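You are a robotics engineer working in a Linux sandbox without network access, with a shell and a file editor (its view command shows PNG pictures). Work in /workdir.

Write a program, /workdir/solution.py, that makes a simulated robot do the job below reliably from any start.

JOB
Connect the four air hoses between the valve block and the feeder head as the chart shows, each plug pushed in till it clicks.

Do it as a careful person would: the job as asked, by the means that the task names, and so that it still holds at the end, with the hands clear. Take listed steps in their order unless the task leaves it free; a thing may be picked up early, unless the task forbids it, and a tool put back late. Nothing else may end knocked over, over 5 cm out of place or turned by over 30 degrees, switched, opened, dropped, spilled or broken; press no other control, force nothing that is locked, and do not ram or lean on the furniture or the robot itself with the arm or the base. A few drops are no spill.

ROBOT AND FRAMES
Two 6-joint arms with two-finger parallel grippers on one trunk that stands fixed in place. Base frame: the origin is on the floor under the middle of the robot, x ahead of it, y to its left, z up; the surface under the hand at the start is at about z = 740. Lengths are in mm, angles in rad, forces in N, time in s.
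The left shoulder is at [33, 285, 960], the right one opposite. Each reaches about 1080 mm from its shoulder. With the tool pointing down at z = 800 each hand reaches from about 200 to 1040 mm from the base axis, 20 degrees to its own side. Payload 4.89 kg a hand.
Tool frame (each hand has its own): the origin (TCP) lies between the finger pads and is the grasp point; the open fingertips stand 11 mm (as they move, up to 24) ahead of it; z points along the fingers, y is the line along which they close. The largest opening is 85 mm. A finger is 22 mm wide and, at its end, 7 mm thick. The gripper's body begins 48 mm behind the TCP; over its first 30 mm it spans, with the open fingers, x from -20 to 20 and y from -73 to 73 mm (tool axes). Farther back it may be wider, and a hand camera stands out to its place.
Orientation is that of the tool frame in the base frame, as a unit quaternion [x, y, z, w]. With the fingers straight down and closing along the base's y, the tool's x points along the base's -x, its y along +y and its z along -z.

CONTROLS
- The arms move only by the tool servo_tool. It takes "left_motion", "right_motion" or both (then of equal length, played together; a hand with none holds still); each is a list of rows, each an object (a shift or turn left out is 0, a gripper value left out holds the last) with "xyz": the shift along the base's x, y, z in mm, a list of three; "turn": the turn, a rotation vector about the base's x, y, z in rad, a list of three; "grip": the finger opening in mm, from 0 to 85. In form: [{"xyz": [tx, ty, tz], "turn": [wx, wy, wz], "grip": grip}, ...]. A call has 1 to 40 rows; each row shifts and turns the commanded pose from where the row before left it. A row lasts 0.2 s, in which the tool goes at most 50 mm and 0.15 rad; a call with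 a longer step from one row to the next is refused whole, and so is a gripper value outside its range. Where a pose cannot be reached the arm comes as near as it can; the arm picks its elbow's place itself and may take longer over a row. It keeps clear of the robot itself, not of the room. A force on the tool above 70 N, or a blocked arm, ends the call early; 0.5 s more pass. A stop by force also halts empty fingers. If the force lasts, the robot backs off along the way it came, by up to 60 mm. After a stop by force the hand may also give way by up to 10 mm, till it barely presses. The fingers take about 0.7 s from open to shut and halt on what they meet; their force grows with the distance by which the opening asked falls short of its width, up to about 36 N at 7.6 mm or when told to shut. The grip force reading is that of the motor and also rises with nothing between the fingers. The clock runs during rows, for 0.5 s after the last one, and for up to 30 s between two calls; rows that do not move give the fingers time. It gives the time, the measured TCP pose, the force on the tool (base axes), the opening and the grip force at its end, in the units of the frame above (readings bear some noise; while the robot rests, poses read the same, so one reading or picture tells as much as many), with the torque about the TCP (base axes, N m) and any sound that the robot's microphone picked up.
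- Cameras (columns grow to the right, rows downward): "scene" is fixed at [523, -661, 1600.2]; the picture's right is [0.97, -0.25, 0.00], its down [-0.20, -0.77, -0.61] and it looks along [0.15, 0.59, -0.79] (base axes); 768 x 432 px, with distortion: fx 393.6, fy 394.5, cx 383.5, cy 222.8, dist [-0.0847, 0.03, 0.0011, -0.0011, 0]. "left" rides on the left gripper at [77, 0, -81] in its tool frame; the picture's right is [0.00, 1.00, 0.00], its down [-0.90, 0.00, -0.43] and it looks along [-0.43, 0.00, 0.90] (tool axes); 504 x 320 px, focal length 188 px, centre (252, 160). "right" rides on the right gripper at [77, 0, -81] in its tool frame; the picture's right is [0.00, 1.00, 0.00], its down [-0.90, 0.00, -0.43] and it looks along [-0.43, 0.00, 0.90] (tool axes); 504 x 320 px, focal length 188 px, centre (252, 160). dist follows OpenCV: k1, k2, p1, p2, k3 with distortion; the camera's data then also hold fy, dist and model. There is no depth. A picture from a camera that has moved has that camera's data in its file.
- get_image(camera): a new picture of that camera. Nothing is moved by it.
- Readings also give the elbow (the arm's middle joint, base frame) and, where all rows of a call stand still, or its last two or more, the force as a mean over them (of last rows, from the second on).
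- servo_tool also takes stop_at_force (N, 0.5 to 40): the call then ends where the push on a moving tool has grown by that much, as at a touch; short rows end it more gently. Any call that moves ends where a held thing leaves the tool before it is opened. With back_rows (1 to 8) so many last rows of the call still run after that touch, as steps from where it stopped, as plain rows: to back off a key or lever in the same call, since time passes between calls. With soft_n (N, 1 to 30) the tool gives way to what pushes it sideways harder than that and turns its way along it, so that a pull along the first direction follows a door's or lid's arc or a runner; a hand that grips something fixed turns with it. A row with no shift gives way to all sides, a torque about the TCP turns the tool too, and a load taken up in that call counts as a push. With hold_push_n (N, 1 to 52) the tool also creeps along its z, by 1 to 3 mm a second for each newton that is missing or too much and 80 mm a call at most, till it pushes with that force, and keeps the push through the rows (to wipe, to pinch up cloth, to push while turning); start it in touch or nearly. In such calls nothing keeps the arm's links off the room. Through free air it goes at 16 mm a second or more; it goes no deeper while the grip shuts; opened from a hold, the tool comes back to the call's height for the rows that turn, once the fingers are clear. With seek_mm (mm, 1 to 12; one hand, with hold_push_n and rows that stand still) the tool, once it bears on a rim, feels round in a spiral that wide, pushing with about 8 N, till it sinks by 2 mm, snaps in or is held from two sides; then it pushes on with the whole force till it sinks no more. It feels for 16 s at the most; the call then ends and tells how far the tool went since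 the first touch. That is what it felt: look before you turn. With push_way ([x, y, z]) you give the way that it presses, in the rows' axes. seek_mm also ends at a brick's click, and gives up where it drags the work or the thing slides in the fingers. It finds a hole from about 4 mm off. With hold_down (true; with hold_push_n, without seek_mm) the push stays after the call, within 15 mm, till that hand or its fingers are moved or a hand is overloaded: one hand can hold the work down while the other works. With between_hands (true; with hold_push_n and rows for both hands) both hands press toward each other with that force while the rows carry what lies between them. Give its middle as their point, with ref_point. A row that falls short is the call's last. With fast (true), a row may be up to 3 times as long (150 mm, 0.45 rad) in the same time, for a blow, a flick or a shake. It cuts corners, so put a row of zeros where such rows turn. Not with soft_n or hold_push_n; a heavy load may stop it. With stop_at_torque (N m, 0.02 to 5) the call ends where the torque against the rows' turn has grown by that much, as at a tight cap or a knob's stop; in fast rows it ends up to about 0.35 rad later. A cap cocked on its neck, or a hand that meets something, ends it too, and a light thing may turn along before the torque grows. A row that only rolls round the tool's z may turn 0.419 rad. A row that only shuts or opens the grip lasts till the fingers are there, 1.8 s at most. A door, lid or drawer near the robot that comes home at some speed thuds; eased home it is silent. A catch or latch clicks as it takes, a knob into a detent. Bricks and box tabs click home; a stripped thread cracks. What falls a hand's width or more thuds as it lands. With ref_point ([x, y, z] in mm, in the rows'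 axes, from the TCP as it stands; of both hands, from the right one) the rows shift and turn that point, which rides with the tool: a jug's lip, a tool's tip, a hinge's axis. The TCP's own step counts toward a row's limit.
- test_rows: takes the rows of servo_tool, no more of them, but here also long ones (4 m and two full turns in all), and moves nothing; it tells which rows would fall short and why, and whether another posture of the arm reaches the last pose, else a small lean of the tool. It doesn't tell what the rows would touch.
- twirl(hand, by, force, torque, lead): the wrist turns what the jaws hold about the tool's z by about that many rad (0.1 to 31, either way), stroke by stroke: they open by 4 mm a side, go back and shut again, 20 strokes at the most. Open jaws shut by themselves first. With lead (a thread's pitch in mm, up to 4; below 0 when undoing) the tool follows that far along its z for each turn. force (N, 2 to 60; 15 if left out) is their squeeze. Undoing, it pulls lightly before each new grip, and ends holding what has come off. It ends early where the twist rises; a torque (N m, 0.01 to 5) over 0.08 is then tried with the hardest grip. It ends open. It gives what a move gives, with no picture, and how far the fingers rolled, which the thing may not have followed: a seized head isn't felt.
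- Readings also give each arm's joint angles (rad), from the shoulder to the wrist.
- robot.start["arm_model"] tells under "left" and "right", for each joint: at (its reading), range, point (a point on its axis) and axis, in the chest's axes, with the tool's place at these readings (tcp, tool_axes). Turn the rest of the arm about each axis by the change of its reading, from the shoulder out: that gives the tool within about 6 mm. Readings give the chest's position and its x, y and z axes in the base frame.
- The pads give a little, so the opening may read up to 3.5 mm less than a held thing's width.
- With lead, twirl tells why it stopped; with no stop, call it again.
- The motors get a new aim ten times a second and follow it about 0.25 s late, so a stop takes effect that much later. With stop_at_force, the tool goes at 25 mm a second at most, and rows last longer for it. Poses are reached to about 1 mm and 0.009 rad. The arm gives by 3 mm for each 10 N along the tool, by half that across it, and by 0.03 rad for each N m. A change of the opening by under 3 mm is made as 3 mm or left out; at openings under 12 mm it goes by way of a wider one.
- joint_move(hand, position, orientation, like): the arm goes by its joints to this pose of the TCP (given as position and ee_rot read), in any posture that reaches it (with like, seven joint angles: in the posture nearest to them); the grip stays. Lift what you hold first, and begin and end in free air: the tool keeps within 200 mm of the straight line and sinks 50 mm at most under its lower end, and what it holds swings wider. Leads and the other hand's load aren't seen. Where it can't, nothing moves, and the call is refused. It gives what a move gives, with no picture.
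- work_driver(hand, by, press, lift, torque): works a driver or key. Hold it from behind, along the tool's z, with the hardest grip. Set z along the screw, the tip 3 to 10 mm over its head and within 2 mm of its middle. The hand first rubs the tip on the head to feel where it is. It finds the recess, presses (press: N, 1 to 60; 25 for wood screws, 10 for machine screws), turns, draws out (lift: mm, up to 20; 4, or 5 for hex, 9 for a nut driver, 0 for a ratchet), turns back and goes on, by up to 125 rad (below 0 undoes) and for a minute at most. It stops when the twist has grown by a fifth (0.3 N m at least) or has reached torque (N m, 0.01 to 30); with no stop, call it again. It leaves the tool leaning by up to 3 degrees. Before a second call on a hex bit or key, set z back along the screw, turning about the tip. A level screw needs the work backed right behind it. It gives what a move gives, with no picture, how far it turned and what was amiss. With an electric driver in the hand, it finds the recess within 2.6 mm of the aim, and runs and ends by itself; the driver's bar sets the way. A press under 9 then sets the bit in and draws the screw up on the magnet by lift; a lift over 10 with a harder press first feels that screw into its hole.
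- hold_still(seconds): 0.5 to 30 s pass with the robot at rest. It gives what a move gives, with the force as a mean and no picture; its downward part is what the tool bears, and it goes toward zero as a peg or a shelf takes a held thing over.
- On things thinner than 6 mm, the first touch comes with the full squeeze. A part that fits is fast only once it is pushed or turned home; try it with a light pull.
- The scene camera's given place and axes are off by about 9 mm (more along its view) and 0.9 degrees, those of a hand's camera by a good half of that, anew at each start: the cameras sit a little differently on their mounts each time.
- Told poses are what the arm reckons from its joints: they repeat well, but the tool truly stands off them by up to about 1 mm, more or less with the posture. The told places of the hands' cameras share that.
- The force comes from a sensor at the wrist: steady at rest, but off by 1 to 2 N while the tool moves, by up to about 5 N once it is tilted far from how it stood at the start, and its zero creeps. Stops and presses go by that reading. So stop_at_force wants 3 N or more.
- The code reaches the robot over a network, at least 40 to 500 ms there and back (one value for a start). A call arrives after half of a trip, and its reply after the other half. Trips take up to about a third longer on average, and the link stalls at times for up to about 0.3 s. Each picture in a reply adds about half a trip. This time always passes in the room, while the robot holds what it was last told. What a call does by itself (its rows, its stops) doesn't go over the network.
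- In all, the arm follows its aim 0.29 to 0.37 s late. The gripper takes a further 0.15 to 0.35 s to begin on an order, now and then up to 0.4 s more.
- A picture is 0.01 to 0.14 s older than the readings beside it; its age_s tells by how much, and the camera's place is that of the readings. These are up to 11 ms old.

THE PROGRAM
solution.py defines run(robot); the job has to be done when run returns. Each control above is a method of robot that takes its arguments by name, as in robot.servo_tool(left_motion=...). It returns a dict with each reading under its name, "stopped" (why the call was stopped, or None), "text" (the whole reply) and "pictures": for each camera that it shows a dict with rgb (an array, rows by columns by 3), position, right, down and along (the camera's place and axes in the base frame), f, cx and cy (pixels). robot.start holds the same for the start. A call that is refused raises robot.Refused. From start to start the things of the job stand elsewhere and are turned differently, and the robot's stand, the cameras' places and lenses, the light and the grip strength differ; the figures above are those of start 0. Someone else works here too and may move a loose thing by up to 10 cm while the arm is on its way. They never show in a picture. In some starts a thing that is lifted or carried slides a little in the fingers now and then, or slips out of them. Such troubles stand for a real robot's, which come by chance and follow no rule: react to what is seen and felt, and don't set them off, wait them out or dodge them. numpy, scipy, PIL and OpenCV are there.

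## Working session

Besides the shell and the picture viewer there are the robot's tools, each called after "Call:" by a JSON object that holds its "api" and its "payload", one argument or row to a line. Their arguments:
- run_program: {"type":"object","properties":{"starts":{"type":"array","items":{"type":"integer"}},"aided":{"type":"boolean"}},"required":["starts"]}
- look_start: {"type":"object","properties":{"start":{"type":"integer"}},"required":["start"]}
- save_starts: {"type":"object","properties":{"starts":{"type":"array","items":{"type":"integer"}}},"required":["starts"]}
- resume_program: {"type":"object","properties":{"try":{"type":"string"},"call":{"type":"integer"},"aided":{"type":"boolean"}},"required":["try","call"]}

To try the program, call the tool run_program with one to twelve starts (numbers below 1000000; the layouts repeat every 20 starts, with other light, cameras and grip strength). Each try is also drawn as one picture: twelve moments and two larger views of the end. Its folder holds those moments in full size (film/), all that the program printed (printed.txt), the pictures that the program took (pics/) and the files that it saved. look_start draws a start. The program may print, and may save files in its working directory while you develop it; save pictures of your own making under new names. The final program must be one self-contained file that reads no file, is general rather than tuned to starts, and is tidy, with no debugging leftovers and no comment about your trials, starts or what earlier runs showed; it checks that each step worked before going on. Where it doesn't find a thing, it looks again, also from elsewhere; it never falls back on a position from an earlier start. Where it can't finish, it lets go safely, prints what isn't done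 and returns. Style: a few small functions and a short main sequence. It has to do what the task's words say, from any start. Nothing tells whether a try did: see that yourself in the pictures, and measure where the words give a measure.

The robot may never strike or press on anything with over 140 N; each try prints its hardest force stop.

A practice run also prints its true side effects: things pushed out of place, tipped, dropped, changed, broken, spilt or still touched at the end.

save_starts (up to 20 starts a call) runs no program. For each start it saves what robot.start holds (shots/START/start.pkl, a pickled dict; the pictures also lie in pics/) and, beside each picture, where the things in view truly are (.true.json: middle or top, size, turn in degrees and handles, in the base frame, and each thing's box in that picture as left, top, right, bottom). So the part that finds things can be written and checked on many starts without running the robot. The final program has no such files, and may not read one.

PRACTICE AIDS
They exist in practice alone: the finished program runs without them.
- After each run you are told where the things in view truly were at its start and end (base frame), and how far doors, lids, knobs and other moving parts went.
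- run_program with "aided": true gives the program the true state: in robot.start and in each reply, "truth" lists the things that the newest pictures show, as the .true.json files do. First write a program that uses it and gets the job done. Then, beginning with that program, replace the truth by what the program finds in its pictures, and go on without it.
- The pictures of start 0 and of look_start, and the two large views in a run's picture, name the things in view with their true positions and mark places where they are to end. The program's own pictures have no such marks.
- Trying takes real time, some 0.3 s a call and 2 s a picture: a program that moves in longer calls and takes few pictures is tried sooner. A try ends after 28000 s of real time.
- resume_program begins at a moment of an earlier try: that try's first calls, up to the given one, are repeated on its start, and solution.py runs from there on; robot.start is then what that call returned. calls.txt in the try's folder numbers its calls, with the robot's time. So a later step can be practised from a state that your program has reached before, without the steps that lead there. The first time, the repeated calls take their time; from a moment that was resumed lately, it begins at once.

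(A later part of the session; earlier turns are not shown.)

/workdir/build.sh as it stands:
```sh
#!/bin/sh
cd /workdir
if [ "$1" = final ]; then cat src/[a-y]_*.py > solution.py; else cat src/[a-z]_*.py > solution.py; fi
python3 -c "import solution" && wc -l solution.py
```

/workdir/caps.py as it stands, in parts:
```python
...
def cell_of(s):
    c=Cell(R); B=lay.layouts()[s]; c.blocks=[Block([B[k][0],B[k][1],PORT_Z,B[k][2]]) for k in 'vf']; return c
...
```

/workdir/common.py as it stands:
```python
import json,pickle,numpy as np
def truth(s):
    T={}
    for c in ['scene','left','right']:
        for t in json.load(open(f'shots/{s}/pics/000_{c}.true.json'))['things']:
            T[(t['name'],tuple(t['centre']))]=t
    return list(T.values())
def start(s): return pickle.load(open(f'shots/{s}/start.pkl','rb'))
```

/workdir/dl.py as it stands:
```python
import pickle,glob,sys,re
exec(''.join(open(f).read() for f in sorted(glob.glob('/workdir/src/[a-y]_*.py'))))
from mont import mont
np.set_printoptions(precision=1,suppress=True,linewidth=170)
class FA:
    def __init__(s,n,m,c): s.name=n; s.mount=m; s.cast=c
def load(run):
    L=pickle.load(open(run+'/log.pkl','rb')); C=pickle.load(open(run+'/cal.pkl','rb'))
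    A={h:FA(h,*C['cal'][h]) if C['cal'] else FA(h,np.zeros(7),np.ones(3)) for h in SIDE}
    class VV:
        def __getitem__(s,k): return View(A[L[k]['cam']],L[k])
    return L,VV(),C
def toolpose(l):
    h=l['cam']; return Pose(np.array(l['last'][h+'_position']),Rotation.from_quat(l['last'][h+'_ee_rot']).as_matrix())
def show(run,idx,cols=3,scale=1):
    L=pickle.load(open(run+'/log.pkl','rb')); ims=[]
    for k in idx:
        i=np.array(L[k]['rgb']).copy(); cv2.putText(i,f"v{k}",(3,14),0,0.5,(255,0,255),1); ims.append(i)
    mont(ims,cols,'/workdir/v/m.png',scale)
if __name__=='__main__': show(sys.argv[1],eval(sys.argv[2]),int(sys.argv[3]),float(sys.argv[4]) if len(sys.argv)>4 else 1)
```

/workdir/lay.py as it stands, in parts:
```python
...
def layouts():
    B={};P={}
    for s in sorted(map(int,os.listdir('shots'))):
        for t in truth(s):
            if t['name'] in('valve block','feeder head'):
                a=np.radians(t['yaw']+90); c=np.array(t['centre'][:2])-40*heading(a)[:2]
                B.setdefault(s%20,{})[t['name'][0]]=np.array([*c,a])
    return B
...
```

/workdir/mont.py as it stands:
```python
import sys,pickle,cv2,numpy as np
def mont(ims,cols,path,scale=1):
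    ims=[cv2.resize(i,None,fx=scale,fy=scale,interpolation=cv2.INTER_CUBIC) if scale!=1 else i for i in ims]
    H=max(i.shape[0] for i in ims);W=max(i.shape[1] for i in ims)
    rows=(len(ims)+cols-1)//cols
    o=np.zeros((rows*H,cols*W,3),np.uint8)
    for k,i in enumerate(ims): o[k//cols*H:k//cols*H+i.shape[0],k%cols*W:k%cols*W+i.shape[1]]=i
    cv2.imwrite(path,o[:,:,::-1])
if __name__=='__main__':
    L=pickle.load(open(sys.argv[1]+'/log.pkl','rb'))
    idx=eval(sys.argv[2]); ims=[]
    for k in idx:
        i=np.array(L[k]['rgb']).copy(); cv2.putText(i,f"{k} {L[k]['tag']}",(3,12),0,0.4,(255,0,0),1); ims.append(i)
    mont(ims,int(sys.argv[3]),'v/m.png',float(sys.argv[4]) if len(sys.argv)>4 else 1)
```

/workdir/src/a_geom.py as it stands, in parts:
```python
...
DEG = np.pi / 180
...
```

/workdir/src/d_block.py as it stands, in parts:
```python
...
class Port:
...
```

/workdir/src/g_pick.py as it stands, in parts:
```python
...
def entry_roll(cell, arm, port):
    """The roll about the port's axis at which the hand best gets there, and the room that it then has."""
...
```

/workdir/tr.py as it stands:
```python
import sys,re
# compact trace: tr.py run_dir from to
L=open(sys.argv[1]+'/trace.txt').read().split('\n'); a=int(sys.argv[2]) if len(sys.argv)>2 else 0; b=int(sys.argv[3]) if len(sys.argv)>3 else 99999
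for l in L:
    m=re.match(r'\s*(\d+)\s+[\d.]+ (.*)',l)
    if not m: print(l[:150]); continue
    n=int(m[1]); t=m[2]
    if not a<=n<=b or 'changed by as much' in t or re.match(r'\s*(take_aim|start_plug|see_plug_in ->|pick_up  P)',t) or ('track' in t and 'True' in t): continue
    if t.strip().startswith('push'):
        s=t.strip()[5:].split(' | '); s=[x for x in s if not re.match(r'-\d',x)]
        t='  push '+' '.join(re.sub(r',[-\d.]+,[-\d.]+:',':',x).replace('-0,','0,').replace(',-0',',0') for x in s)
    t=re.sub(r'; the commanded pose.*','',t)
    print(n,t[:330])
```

```bash
cd /workdir && python3 tr.py runs/013_start0 | grep -v push | cut -c1-200 | sed -n '1,200p' | awk 'NR>22'; python3 tr.py runs/013_start1 253 | grep -v push | cut -c1-170 | head -40
```

```text
188  pick_up -> G(left [73.0, -0.0, 15.0] o24.0 True w14.8)
188  bring_to  left green@4
192   fit [v28] P(697.2,33.0,888.1 y10.9 p-1.0 s0.80) moved[-2.58, -0.86, -0.01] err[-3.56, -0.92, 1.06] dy-0.1 truepitch0 free [-0.98, -0.88, -1.07]-0.6
222  fit [v30 v31] P(691.2,-91.8,750.7 y2.6 p1.0 s0.36) moved[-6.99, 0.26, 3.26] err[-1.19, 1.34, 2.68] dy0.6 truepitch0
233  fit [v34 v35] P(693.2,-93.2,746.9 y4.3 p4.2 s0.82) moved[-0.53, -0.61, -0.48] err[0.63, -0.16, -1.13] dy2.3 truepitch0
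240   fit [v34 v35 v36] P(693.3,-93.4,746.6 y3.3 p1.4 s0.54) moved[0.03, -0.26, -0.3] err[0.74, -0.4, -1.4] dy1.3 truepitch0
244   touch_down -> -0.78
245  pick_up -> G(right [-16.0, 0.0, 30.0] o30.0 False w14.8)
245  lay_down  right [v34 v35] green@BLOW green@4
245   free_spot -> P(643.3,-43.3,747.4 y-16.7 p0.0 s0.00)
256  fit [v37 v38] P(653.4,-57.4,748.0 y-15.2 p2.3 s0.85) moved[-0.85, -0.0, 0.63] err[-0.17, -0.05, 0.04] dy-0.2 truepitch0
259   fit [v37 v38 v39] P(653.5,-57.2,747.2 y-15.1 p0.5 s0.86) moved[0.04, 0.21, -0.8] err[-0.1, 0.16, -0.76] dy-0.1 truepitch0
263   touch_down -> -0.15
264  pick_up -> G(right [-15.0, 0.0, 15.0] o24.0 True w14.8)
264  bring_to  right green@BLOW
268   fit [v40] P(675.1,-120.1,887.5 y-26.0 p-0.1 s0.87) moved[0.39, 0.71, 0.0] err[0.4, -0.03, -0.48] dy-0.0 truepitch0 free [-1.86, 0.65, 1.59]-0.7
292  press_home  green@BLOW
301    fit [v42 v43] P(685.8,-151.7,788.2 y-26.4 p-0.4 s0.86) moved[-1.81, -0.03, 0.63] err[-1.82, -0.72, 0.23] dy-0.4 truepitch0
326 connect  [blue@3 blue@FOOT]
331  fit [v44 v45] P(687.2,348.0,746.0 y32.9 p2.2 s0.80) moved[1.15, -0.66, -1.45] err[-0.16, -0.67, -1.04] dy-0.1 truepitch0
331  fit [v44 v45] P(742.6,264.2,745.6 y34.0 p3.0 s0.75) moved[0.74, -0.2, -1.82] err[0.24, -0.74, -1.43] dy1.0 truepitch0
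334   fit [v44 v45 v46] P(742.4,264.3,746.3 y33.6 p1.2 s0.75) moved[-0.09, 0.17, 0.69] err[0.18, -0.56, -0.73] dy0.6 truepitch0
338   touch_down -> -0.05
339  pick_up -> G(left [14.0, 0.0, 15.0] o30.0 True w14.8)
339  bring_to  left blue@FOOT
345   fit [v47] P(651.4,-160.7,887.9 y-25.6 p-0.2 s0.85) moved[-2.73, -0.69, -0.0] err[-3.58, -0.41, 1.98] dy0.4 truepitch1 free [-1.06, -0.73, -1.13]0.2
375  fit [v51 v52] P(640.8,140.8,751.2 y50.2 p-0.2 s0.62) moved[-1.82, 1.26, 3.77] err[-1.22, 1.05, 3.17] dy0.2 truepitch0
378   fit [v51 v52 v53] P(641.9,141.7,748.5 y50.2 p-4.2 s0.52) moved[1.38, -0.22, -2.67] err[0.12, 0.83, 0.51] dy0.2 truepitch0
382   touch_down -> 0.55
383  pick_up -> G(left [50.0, 0.0, 15.0] o24.0 True w14.8)
383  bring_to  left blue@3
387   fit [v54] P(688.8,80.1,886.7 y12.1 p0.8 s0.72) moved[-1.76, 0.1, -0.02] err[-1.78, -0.14, 0.75] dy2.1 truepitch0 free [9.46, 0.29, -7.61]4.2
411 connect  [yellow@2 yellow@LIFT]
420  fit [v56 v57] P(715.5,-428.5,746.7 y22.8 p-1.6 s0.86) moved[1.35, -1.37, -0.71] err[-0.34, -0.35, -0.32] dy-1.2 truepitch0
420  fit [v56 v57] P(675.6,-336.8,746.6 y23.6 p-1.7 s0.88) moved[-0.57, -0.96, -0.75] err[-0.4, -0.67, -0.36] dy0.6 truepitch0
423   fit [v56 v57 v58] P(675.4,-336.7,746.9 y23.6 p-1.5 s0.87) moved[-0.15, 0.13, 0.23] err[-0.55, -0.53, -0.13] dy0.6 truepitch0
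427   touch_down -> -0.25
428  pick_up -> G(right [24.0, 0.0, 15.0] o24.0 True w14.8)
428  bring_to  right yellow@2
434   fit [v59] P(692.3,80.1,887.9 y11.4 p-0.8 s0.86) moved[-0.01, 0.51, 0.09] err[-0.3, -0.41, -0.1] dy0.4 truepitch0 free [-6.92, 0.3, 5.17]-3.1
458  press_home  yellow@2
464    fit [v61 v62] P(713.1,107.4,788.2 y9.6 p4.3 s0.86) moved[-0.73, -0.01, 0.77] err[0.56, -0.27, 0.25] dy-0.4 truepitch1
495  fit [v63 v64] P(644.5,-199.8,746.1 y-53.0 p-2.3 s0.46) moved[-5.1, 1.93, -1.27] err[0.7, -0.46, -1.85] dy-1.0 truepitch0
499  fit [v65 v66] P(643.9,-199.1,747.8 y-50.3 p-3.3 s0.83) moved[-2.5, 0.25, 0.44] err[-0.33, -0.48, -0.18] dy1.7 truepitch0
503   fit [v65 v66 v67] P(643.9,-199.1,748.1 y-51.2 p1.0 s0.80) moved[0.02, -0.04, 0.3] err[-0.29, -0.52, 0.14] dy0.8 truepitch0
506  let_go 
513  fit [v68 v69] P(643.7,-198.0,746.5 y-52.1 p-1.4 s0.47) moved[-1.87, 2.05, -0.85] err[0.92, -0.4, -1.43] dy-1.1 truepitch0
517  fit [v70 v71] P(642.8,-197.5,748.2 y-49.6 p-3.0 s0.83) moved[-1.68, 0.49, 0.81] err[-0.05, -0.79, 0.2] dy1.4 truepitch0
521   fit [v70 v71 v72] P(642.8,-197.3,748.1 y-50.3 p0.9 s0.81) moved[-0.18, 0.21, -0.13] err[-0.21, -0.59, 0.09] dy0.7 truepitch0
524  let_go 
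531  fit [v73 v74] P(642.8,-196.7,746.6 y-52.3 p-0.2 s0.44) moved[-4.45, 2.41, -0.84] err[0.72, -0.12, -1.44] dy-1.3 truepitch0
535  fit [v75 v76] P(642.1,-196.3,748.2 y-49.5 p-3.3 s0.81) moved[-2.27, 0.03, 0.83] err[-0.06, -0.43, 0.23] dy1.5 truepitch0
539   fit [v75 v76 v77] P(642.2,-196.0,747.8 y-50.5 p1.0 s0.78) moved[-0.1, 0.28, -0.44] err[-0.18, -0.15, -0.2] dy0.5 truepitch0
542  let_go 
553  fit [v80 v81] P(640.2,-193.5,749.9 y-48.9 p-4.6 s0.75) moved[-2.5, -0.0, 2.52] err[-0.61, -1.21, 1.88] dy1.1 truepitch0
557   fit [v80 v81 v82] P(640.9,-193.3,748.2 y-49.8 p0.7 s0.72) moved[0.43, 0.66, -1.73] err[-0.16, -0.54, 0.17] dy0.2 truepitch0
561   touch_down -> -0.58
562  pick_up -> G(right [-39.0, 0.0, 30.0] o27.0 False w14.8)
562  lay_down  right [v80 v81] yellow@LIFT yellow@2
562   free_spot -> P(581.8,-232.2,747.4 y-39.6 p-0.0 s0.00)
565  let_go 
574  fit [v83 v84] P(593.6,-187.0,745.9 y-62.1 p-3.1 s0.86) moved[-0.87, 0.36, -1.46] err[0.18, -0.39, -2.06] dy0.9 truepitch0
577   fit [v83 v84 v85] P(593.8,-187.3,746.7 y-63.3 p-1.4 s0.85) moved[0.3, 0.06, 0.78] err[0.45, -0.32, -1.29] dy-0.3 truepitch0
581   touch_down -> 0.05
582  pick_up -> G(right [-62.0, 0.0, 15.0] o24.0 True w14.8)
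582  bring_to  right yellow@LIFT
586   fit [v86] P(693.3,-77.5,888.2 y-25.9 p-1.5 s0.87) moved[-1.17, 0.32, 0.07] err[-0.63, 0.18, 0.19] dy0.1 truepitch0 free [-7.45, 0.2, 4.67]-3.3

253 connect  [green@4 green@BLOW]
261  fit [v39 v40] P(560.8,-28.4,747.0 y84.9 p-3.3 s0.77) moved[0.32, 0.37, -0.42] err[0.08, 0.07, -0.01] dy-1.1 truepitch0
261  fit [v39 v40] P(462.2,-26.3,747.3 y84.2 p-5.2 s0.80) moved[0.57, -1.0, -0.07] err[0.15, 0.53, -0.66] dy0.2 truepitch0
267   fit [v39 v40 v41] P(462.3,-26.1,748.6 y84.4 p-0.6 s0.81) moved[0.11, -0.02, 1.28] err[0.31, 0.51, 0.6] dy0.4 truepitch0
271   touch_down -> 0.25
272  pick_up -> G(left [84.0, 0.0, 15.0] o24.0 True w14.8)
272  bring_to  left green@4
276   fit [v42] P(615.4,184.4,888.3 y16.2 p-0.9 s0.83) moved[-0.07, 0.75, 0.02] err[-0.88, 1.38, 0.24] dy1.2 truepitch0 free [-4.19, 0.65, 2.84]-2.3
305  fit [v44 v45] P(616.2,-4.1,746.8 y-12.2 p2.9 s0.83) moved[-1.51, 0.59, -0.57] err[-0.43, 0.21, -1.15] dy0.8 truepitch0
308   fit [v44 v45 v46] P(616.4,-4.3,746.4 y-12.7 p1.7 s0.84) moved[0.14, -0.09, -0.42] err[-0.26, 0.12, -1.57] dy0.3 truepitch0
312   touch_down -> 0.05
313  pick_up -> G(left [-12.0, 0.0, 15.0] o24.0 True w14.8)
313  bring_to  left green@BLOW
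317   fit [v47] P(628.1,51.1,887.0 y-26.5 p0.8 s0.86) moved[-0.2, 0.25, 0.0] err[-1.01, 0.63, 0.04] dy0.5 truepitch0 free [-1.18, 0.23, 0.67]0.6
342 connect  [blue@3 blue@FOOT]
347  fit [v49 v50] P(729.9,557.5,745.6 y18.5 p2.8 s0.85) moved[0.24, -0.34, -1.78] err[0.29, 0.23, -1.4] dy-0.5 truepitch0
347  fit [v49 v50] P(762.7,462.3,745.0 y19.5 p2.0 s0.81) moved[-1.3, -1.06, -2.38] err[0.98, -0.23, -2.01] dy0.5 truepitch0
350   fit [v49 v50 v51] P(761.6,462.8,746.8 y18.9 p0.2 s0.81) moved[-0.81, 0.82, 1.78] err[0.18, 0.59, -0.23] dy-0.1 truepitch0
354   touch_down -> -0.15
355  pick_up -> G(left [20.0, 0.0, 15.0] o24.0 True w14.8)
355  bring_to  left blue@FOOT
361   fit [v52] P(606.0,10.2,888.1 y-26.3 p-0.3 s0.86) moved[-2.6, 0.22, -0.01] err[-3.38, 0.65, 1.12] dy-0.3 truepitch0 free [0.55, 0.28, -2.2]0.4
388  fit [v54 v55] P(600.6,318.2,730.4 y40.6 p-1.7 s0.58) moved[7.26, 1.43, -16.96] err[6.99, 2.36, -17.36] dy-4.4 truepitch0
392   fit [v54 v55 v56] P(598.0,314.0,744.5 y41.2 p16.5 s0.46) moved[-5.11, -1.49, 13.88] err[0.71, 0.85, -3.9] dy-3.8 truepitch0
392   !! pick_up: the plug is no longer where it was seen
392  let_go 
403  fit [v59 v60] P(593.6,312.3,753.7 y43.1 p-4.8 s0.55) moved[-6.29, 0.84, 6.32] err[-3.12, 2.52, 5.48] dy-1.9 truepitch0
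403   !! pick_up: there is no room for the fingers at the plug
403  let_go 
411  fit [v63 v64] P(593.5,312.2,753.5 y42.8 p-4.6 s0.56) moved[-6.48, 0.92, 6.09] err[-3.2, 2.54, 5.25] dy-2.2 truepitch0
411   !! pick_up: there is no room for the fingers at the plug
411  let_go 
419  fit [v67 v68] P(594.6,313.0,751.7 y43.1 p-3.0 s0.54) moved[-4.97, 0.7, 4.3] err[-1.58, 2.38, 3.62] dy-1.9 truepitch0
419   !! pick_up: there is no room for the fingers at the plug
419  let_go 
427  fit [v71 v72] P(593.8,312.2,753.7 y42.8 p-4.0 s0.54) moved[-7.94, 0.65, 6.31] err[-2.98, 2.31, 5.52] dy-2.2 truepitch0
427   !! pick_up: there is no room for the fingers at the plug
427  let_go 
435  fit [v75 v76] P(594.0,312.5,752.8 y42.8 p-3.9 s0.54) moved[-7.96, 0.23, 5.35] err[-2.5, 2.41, 4.59] dy-2.2 truepitch0
435   !! pick_up: there is no room for the fingers at the plug
```

```bash
cd /workdir && ./build.sh && cp -r src src_013 && python3 dl.py runs/013_start0 "[30,31,51,52,63,64]" 3 1
```

```text
1034 solution.py
```

View /workdir/v/m.png

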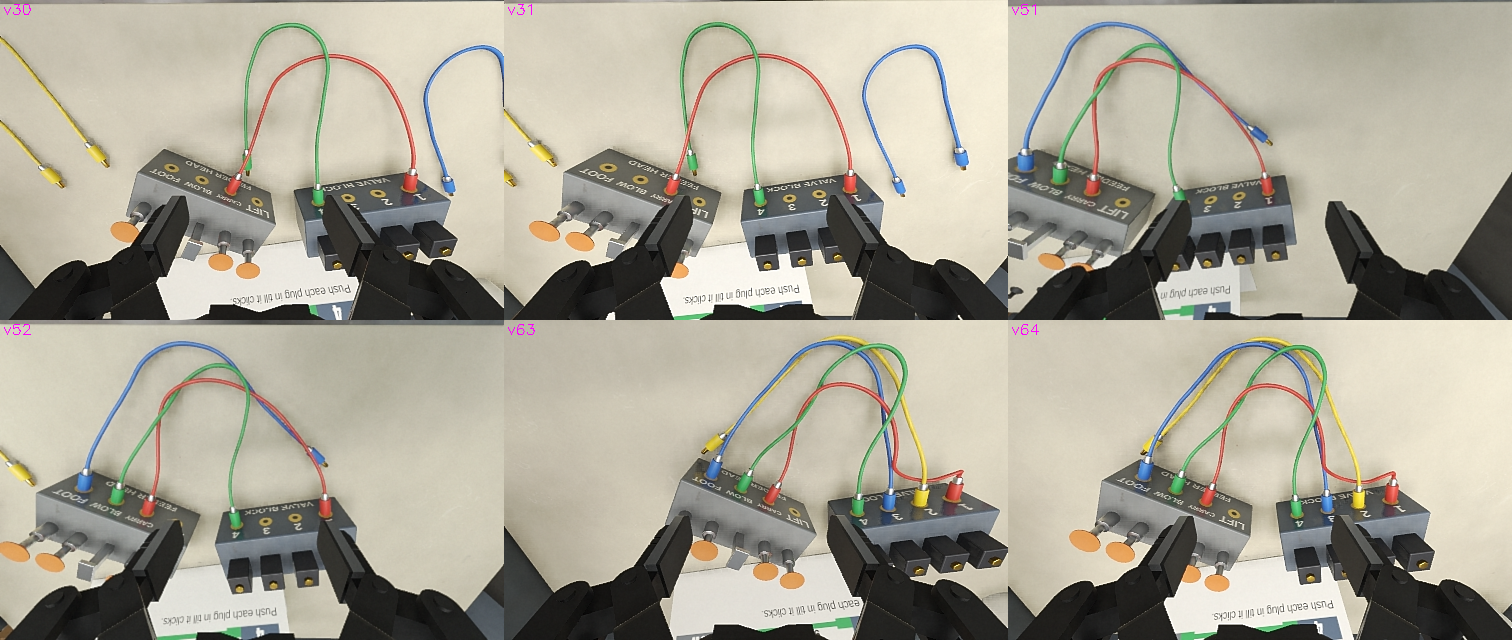

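```bash
cd /workdir && cat > rooms.py <<'EOF'
from caps import *
LB=lay.layouts()
for s in range(20):
    if len(LB[s])<2: continue
    c=cell_of(s); out=[]
    for b,k in ((0,2),(0,3),(1,0),(1,1)):
        port=Port('x','red',c.blocks[b],k)
        out.append(' / '.join('%3.0f %4.0f'%(r[0]/DEG,r[1]) for r in [entry_roll(c,a,port) for a in c.arms]))
    print(f'{s:2d}',' | '.join(out))
print(LB[10])
EOF
python3 rooms.py
```

```text
 0   0   73 /   0   73 |   0   34 /   0   34 |   0   23 /   0   23 |   0   62 /   0   62
 1   0   82 /   0   82 |   0   51 /   0   51 |  16   11 /  16   11 |   0   33 /   0   33
 2   0   54 /   0   54 |   0   19 /   0   19 |   0   14 /   0   14 |   0   51 /   0   51
 3   0   87 /   0   87 |   0   53 /   0   53 |   0   26 /   0   26 |   0   66 /   0   66
 4   0   86 /   0   86 |   0   60 /   0   60 |   0   11 /   0   11 |   0   55 /   0   55
 5   0   45 /   0   45 |  -8   14 /  -8   14 |   0   77 /   0   77 |   0  100 /   0  100
 6   0   85 /   0   85 |   0   54 /   0   54 |  24    6 /  24    6 |   0   27 /   0   27
 7   0   98 /   0   98 |   0   73 /   0   73 |   8   14 /   8   14 |   0   44 /   0   44
 8   0   79 /   0   79 |   0   49 /   0   49 |   0   21 /   0   21 |   0   61 /   0   61
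 9   0   74 /   0   74 |   0   39 /   0   39 |   0   12 /   0   12 |   0   50 /   0   50
10   0  114 /   0  114 |   0  109 /   0  109 |  32   -5 /  32   -5 |   8   21 /   8   21
11   0   61 /   0   61 |   0   23 /   0   23 |   0   26 /   0   26 |   0   62 /   0   62
12   0   75 /   0   75 |   0   45 /   0   45 |   0   22 /   0   22 |   0   58 /   0   58
14   0   93 /   0   93 |   0   63 /   0   63 |   0   18 /   0   18 |   0   59 /   0   59
15   0   69 /   0   69 |   0   31 /   0   31 |   0   41 /   0   41 |   0   76 /   0   76
16   0  106 /   0  106 |   0   88 /   0   88 |  16   16 /  16   16 |   0   38 /   0   38
17   0   48 /   0   48 |   0   12 /   0   12 |   0   18 /   0   18 |   0   52 /   0   52
18   0   61 /   0   61 |   0   22 /   0   22 |   0   45 /   0   45 |   0   82 /   0   82
19   0   69 /   0   69 |   0   35 /   0   35 |   0   18 /   0   18 |   0   57 /   0   57
{'v': array([622.,  93.,   0.]), 'f': array([734.2, -85.5,   0.1])}
```

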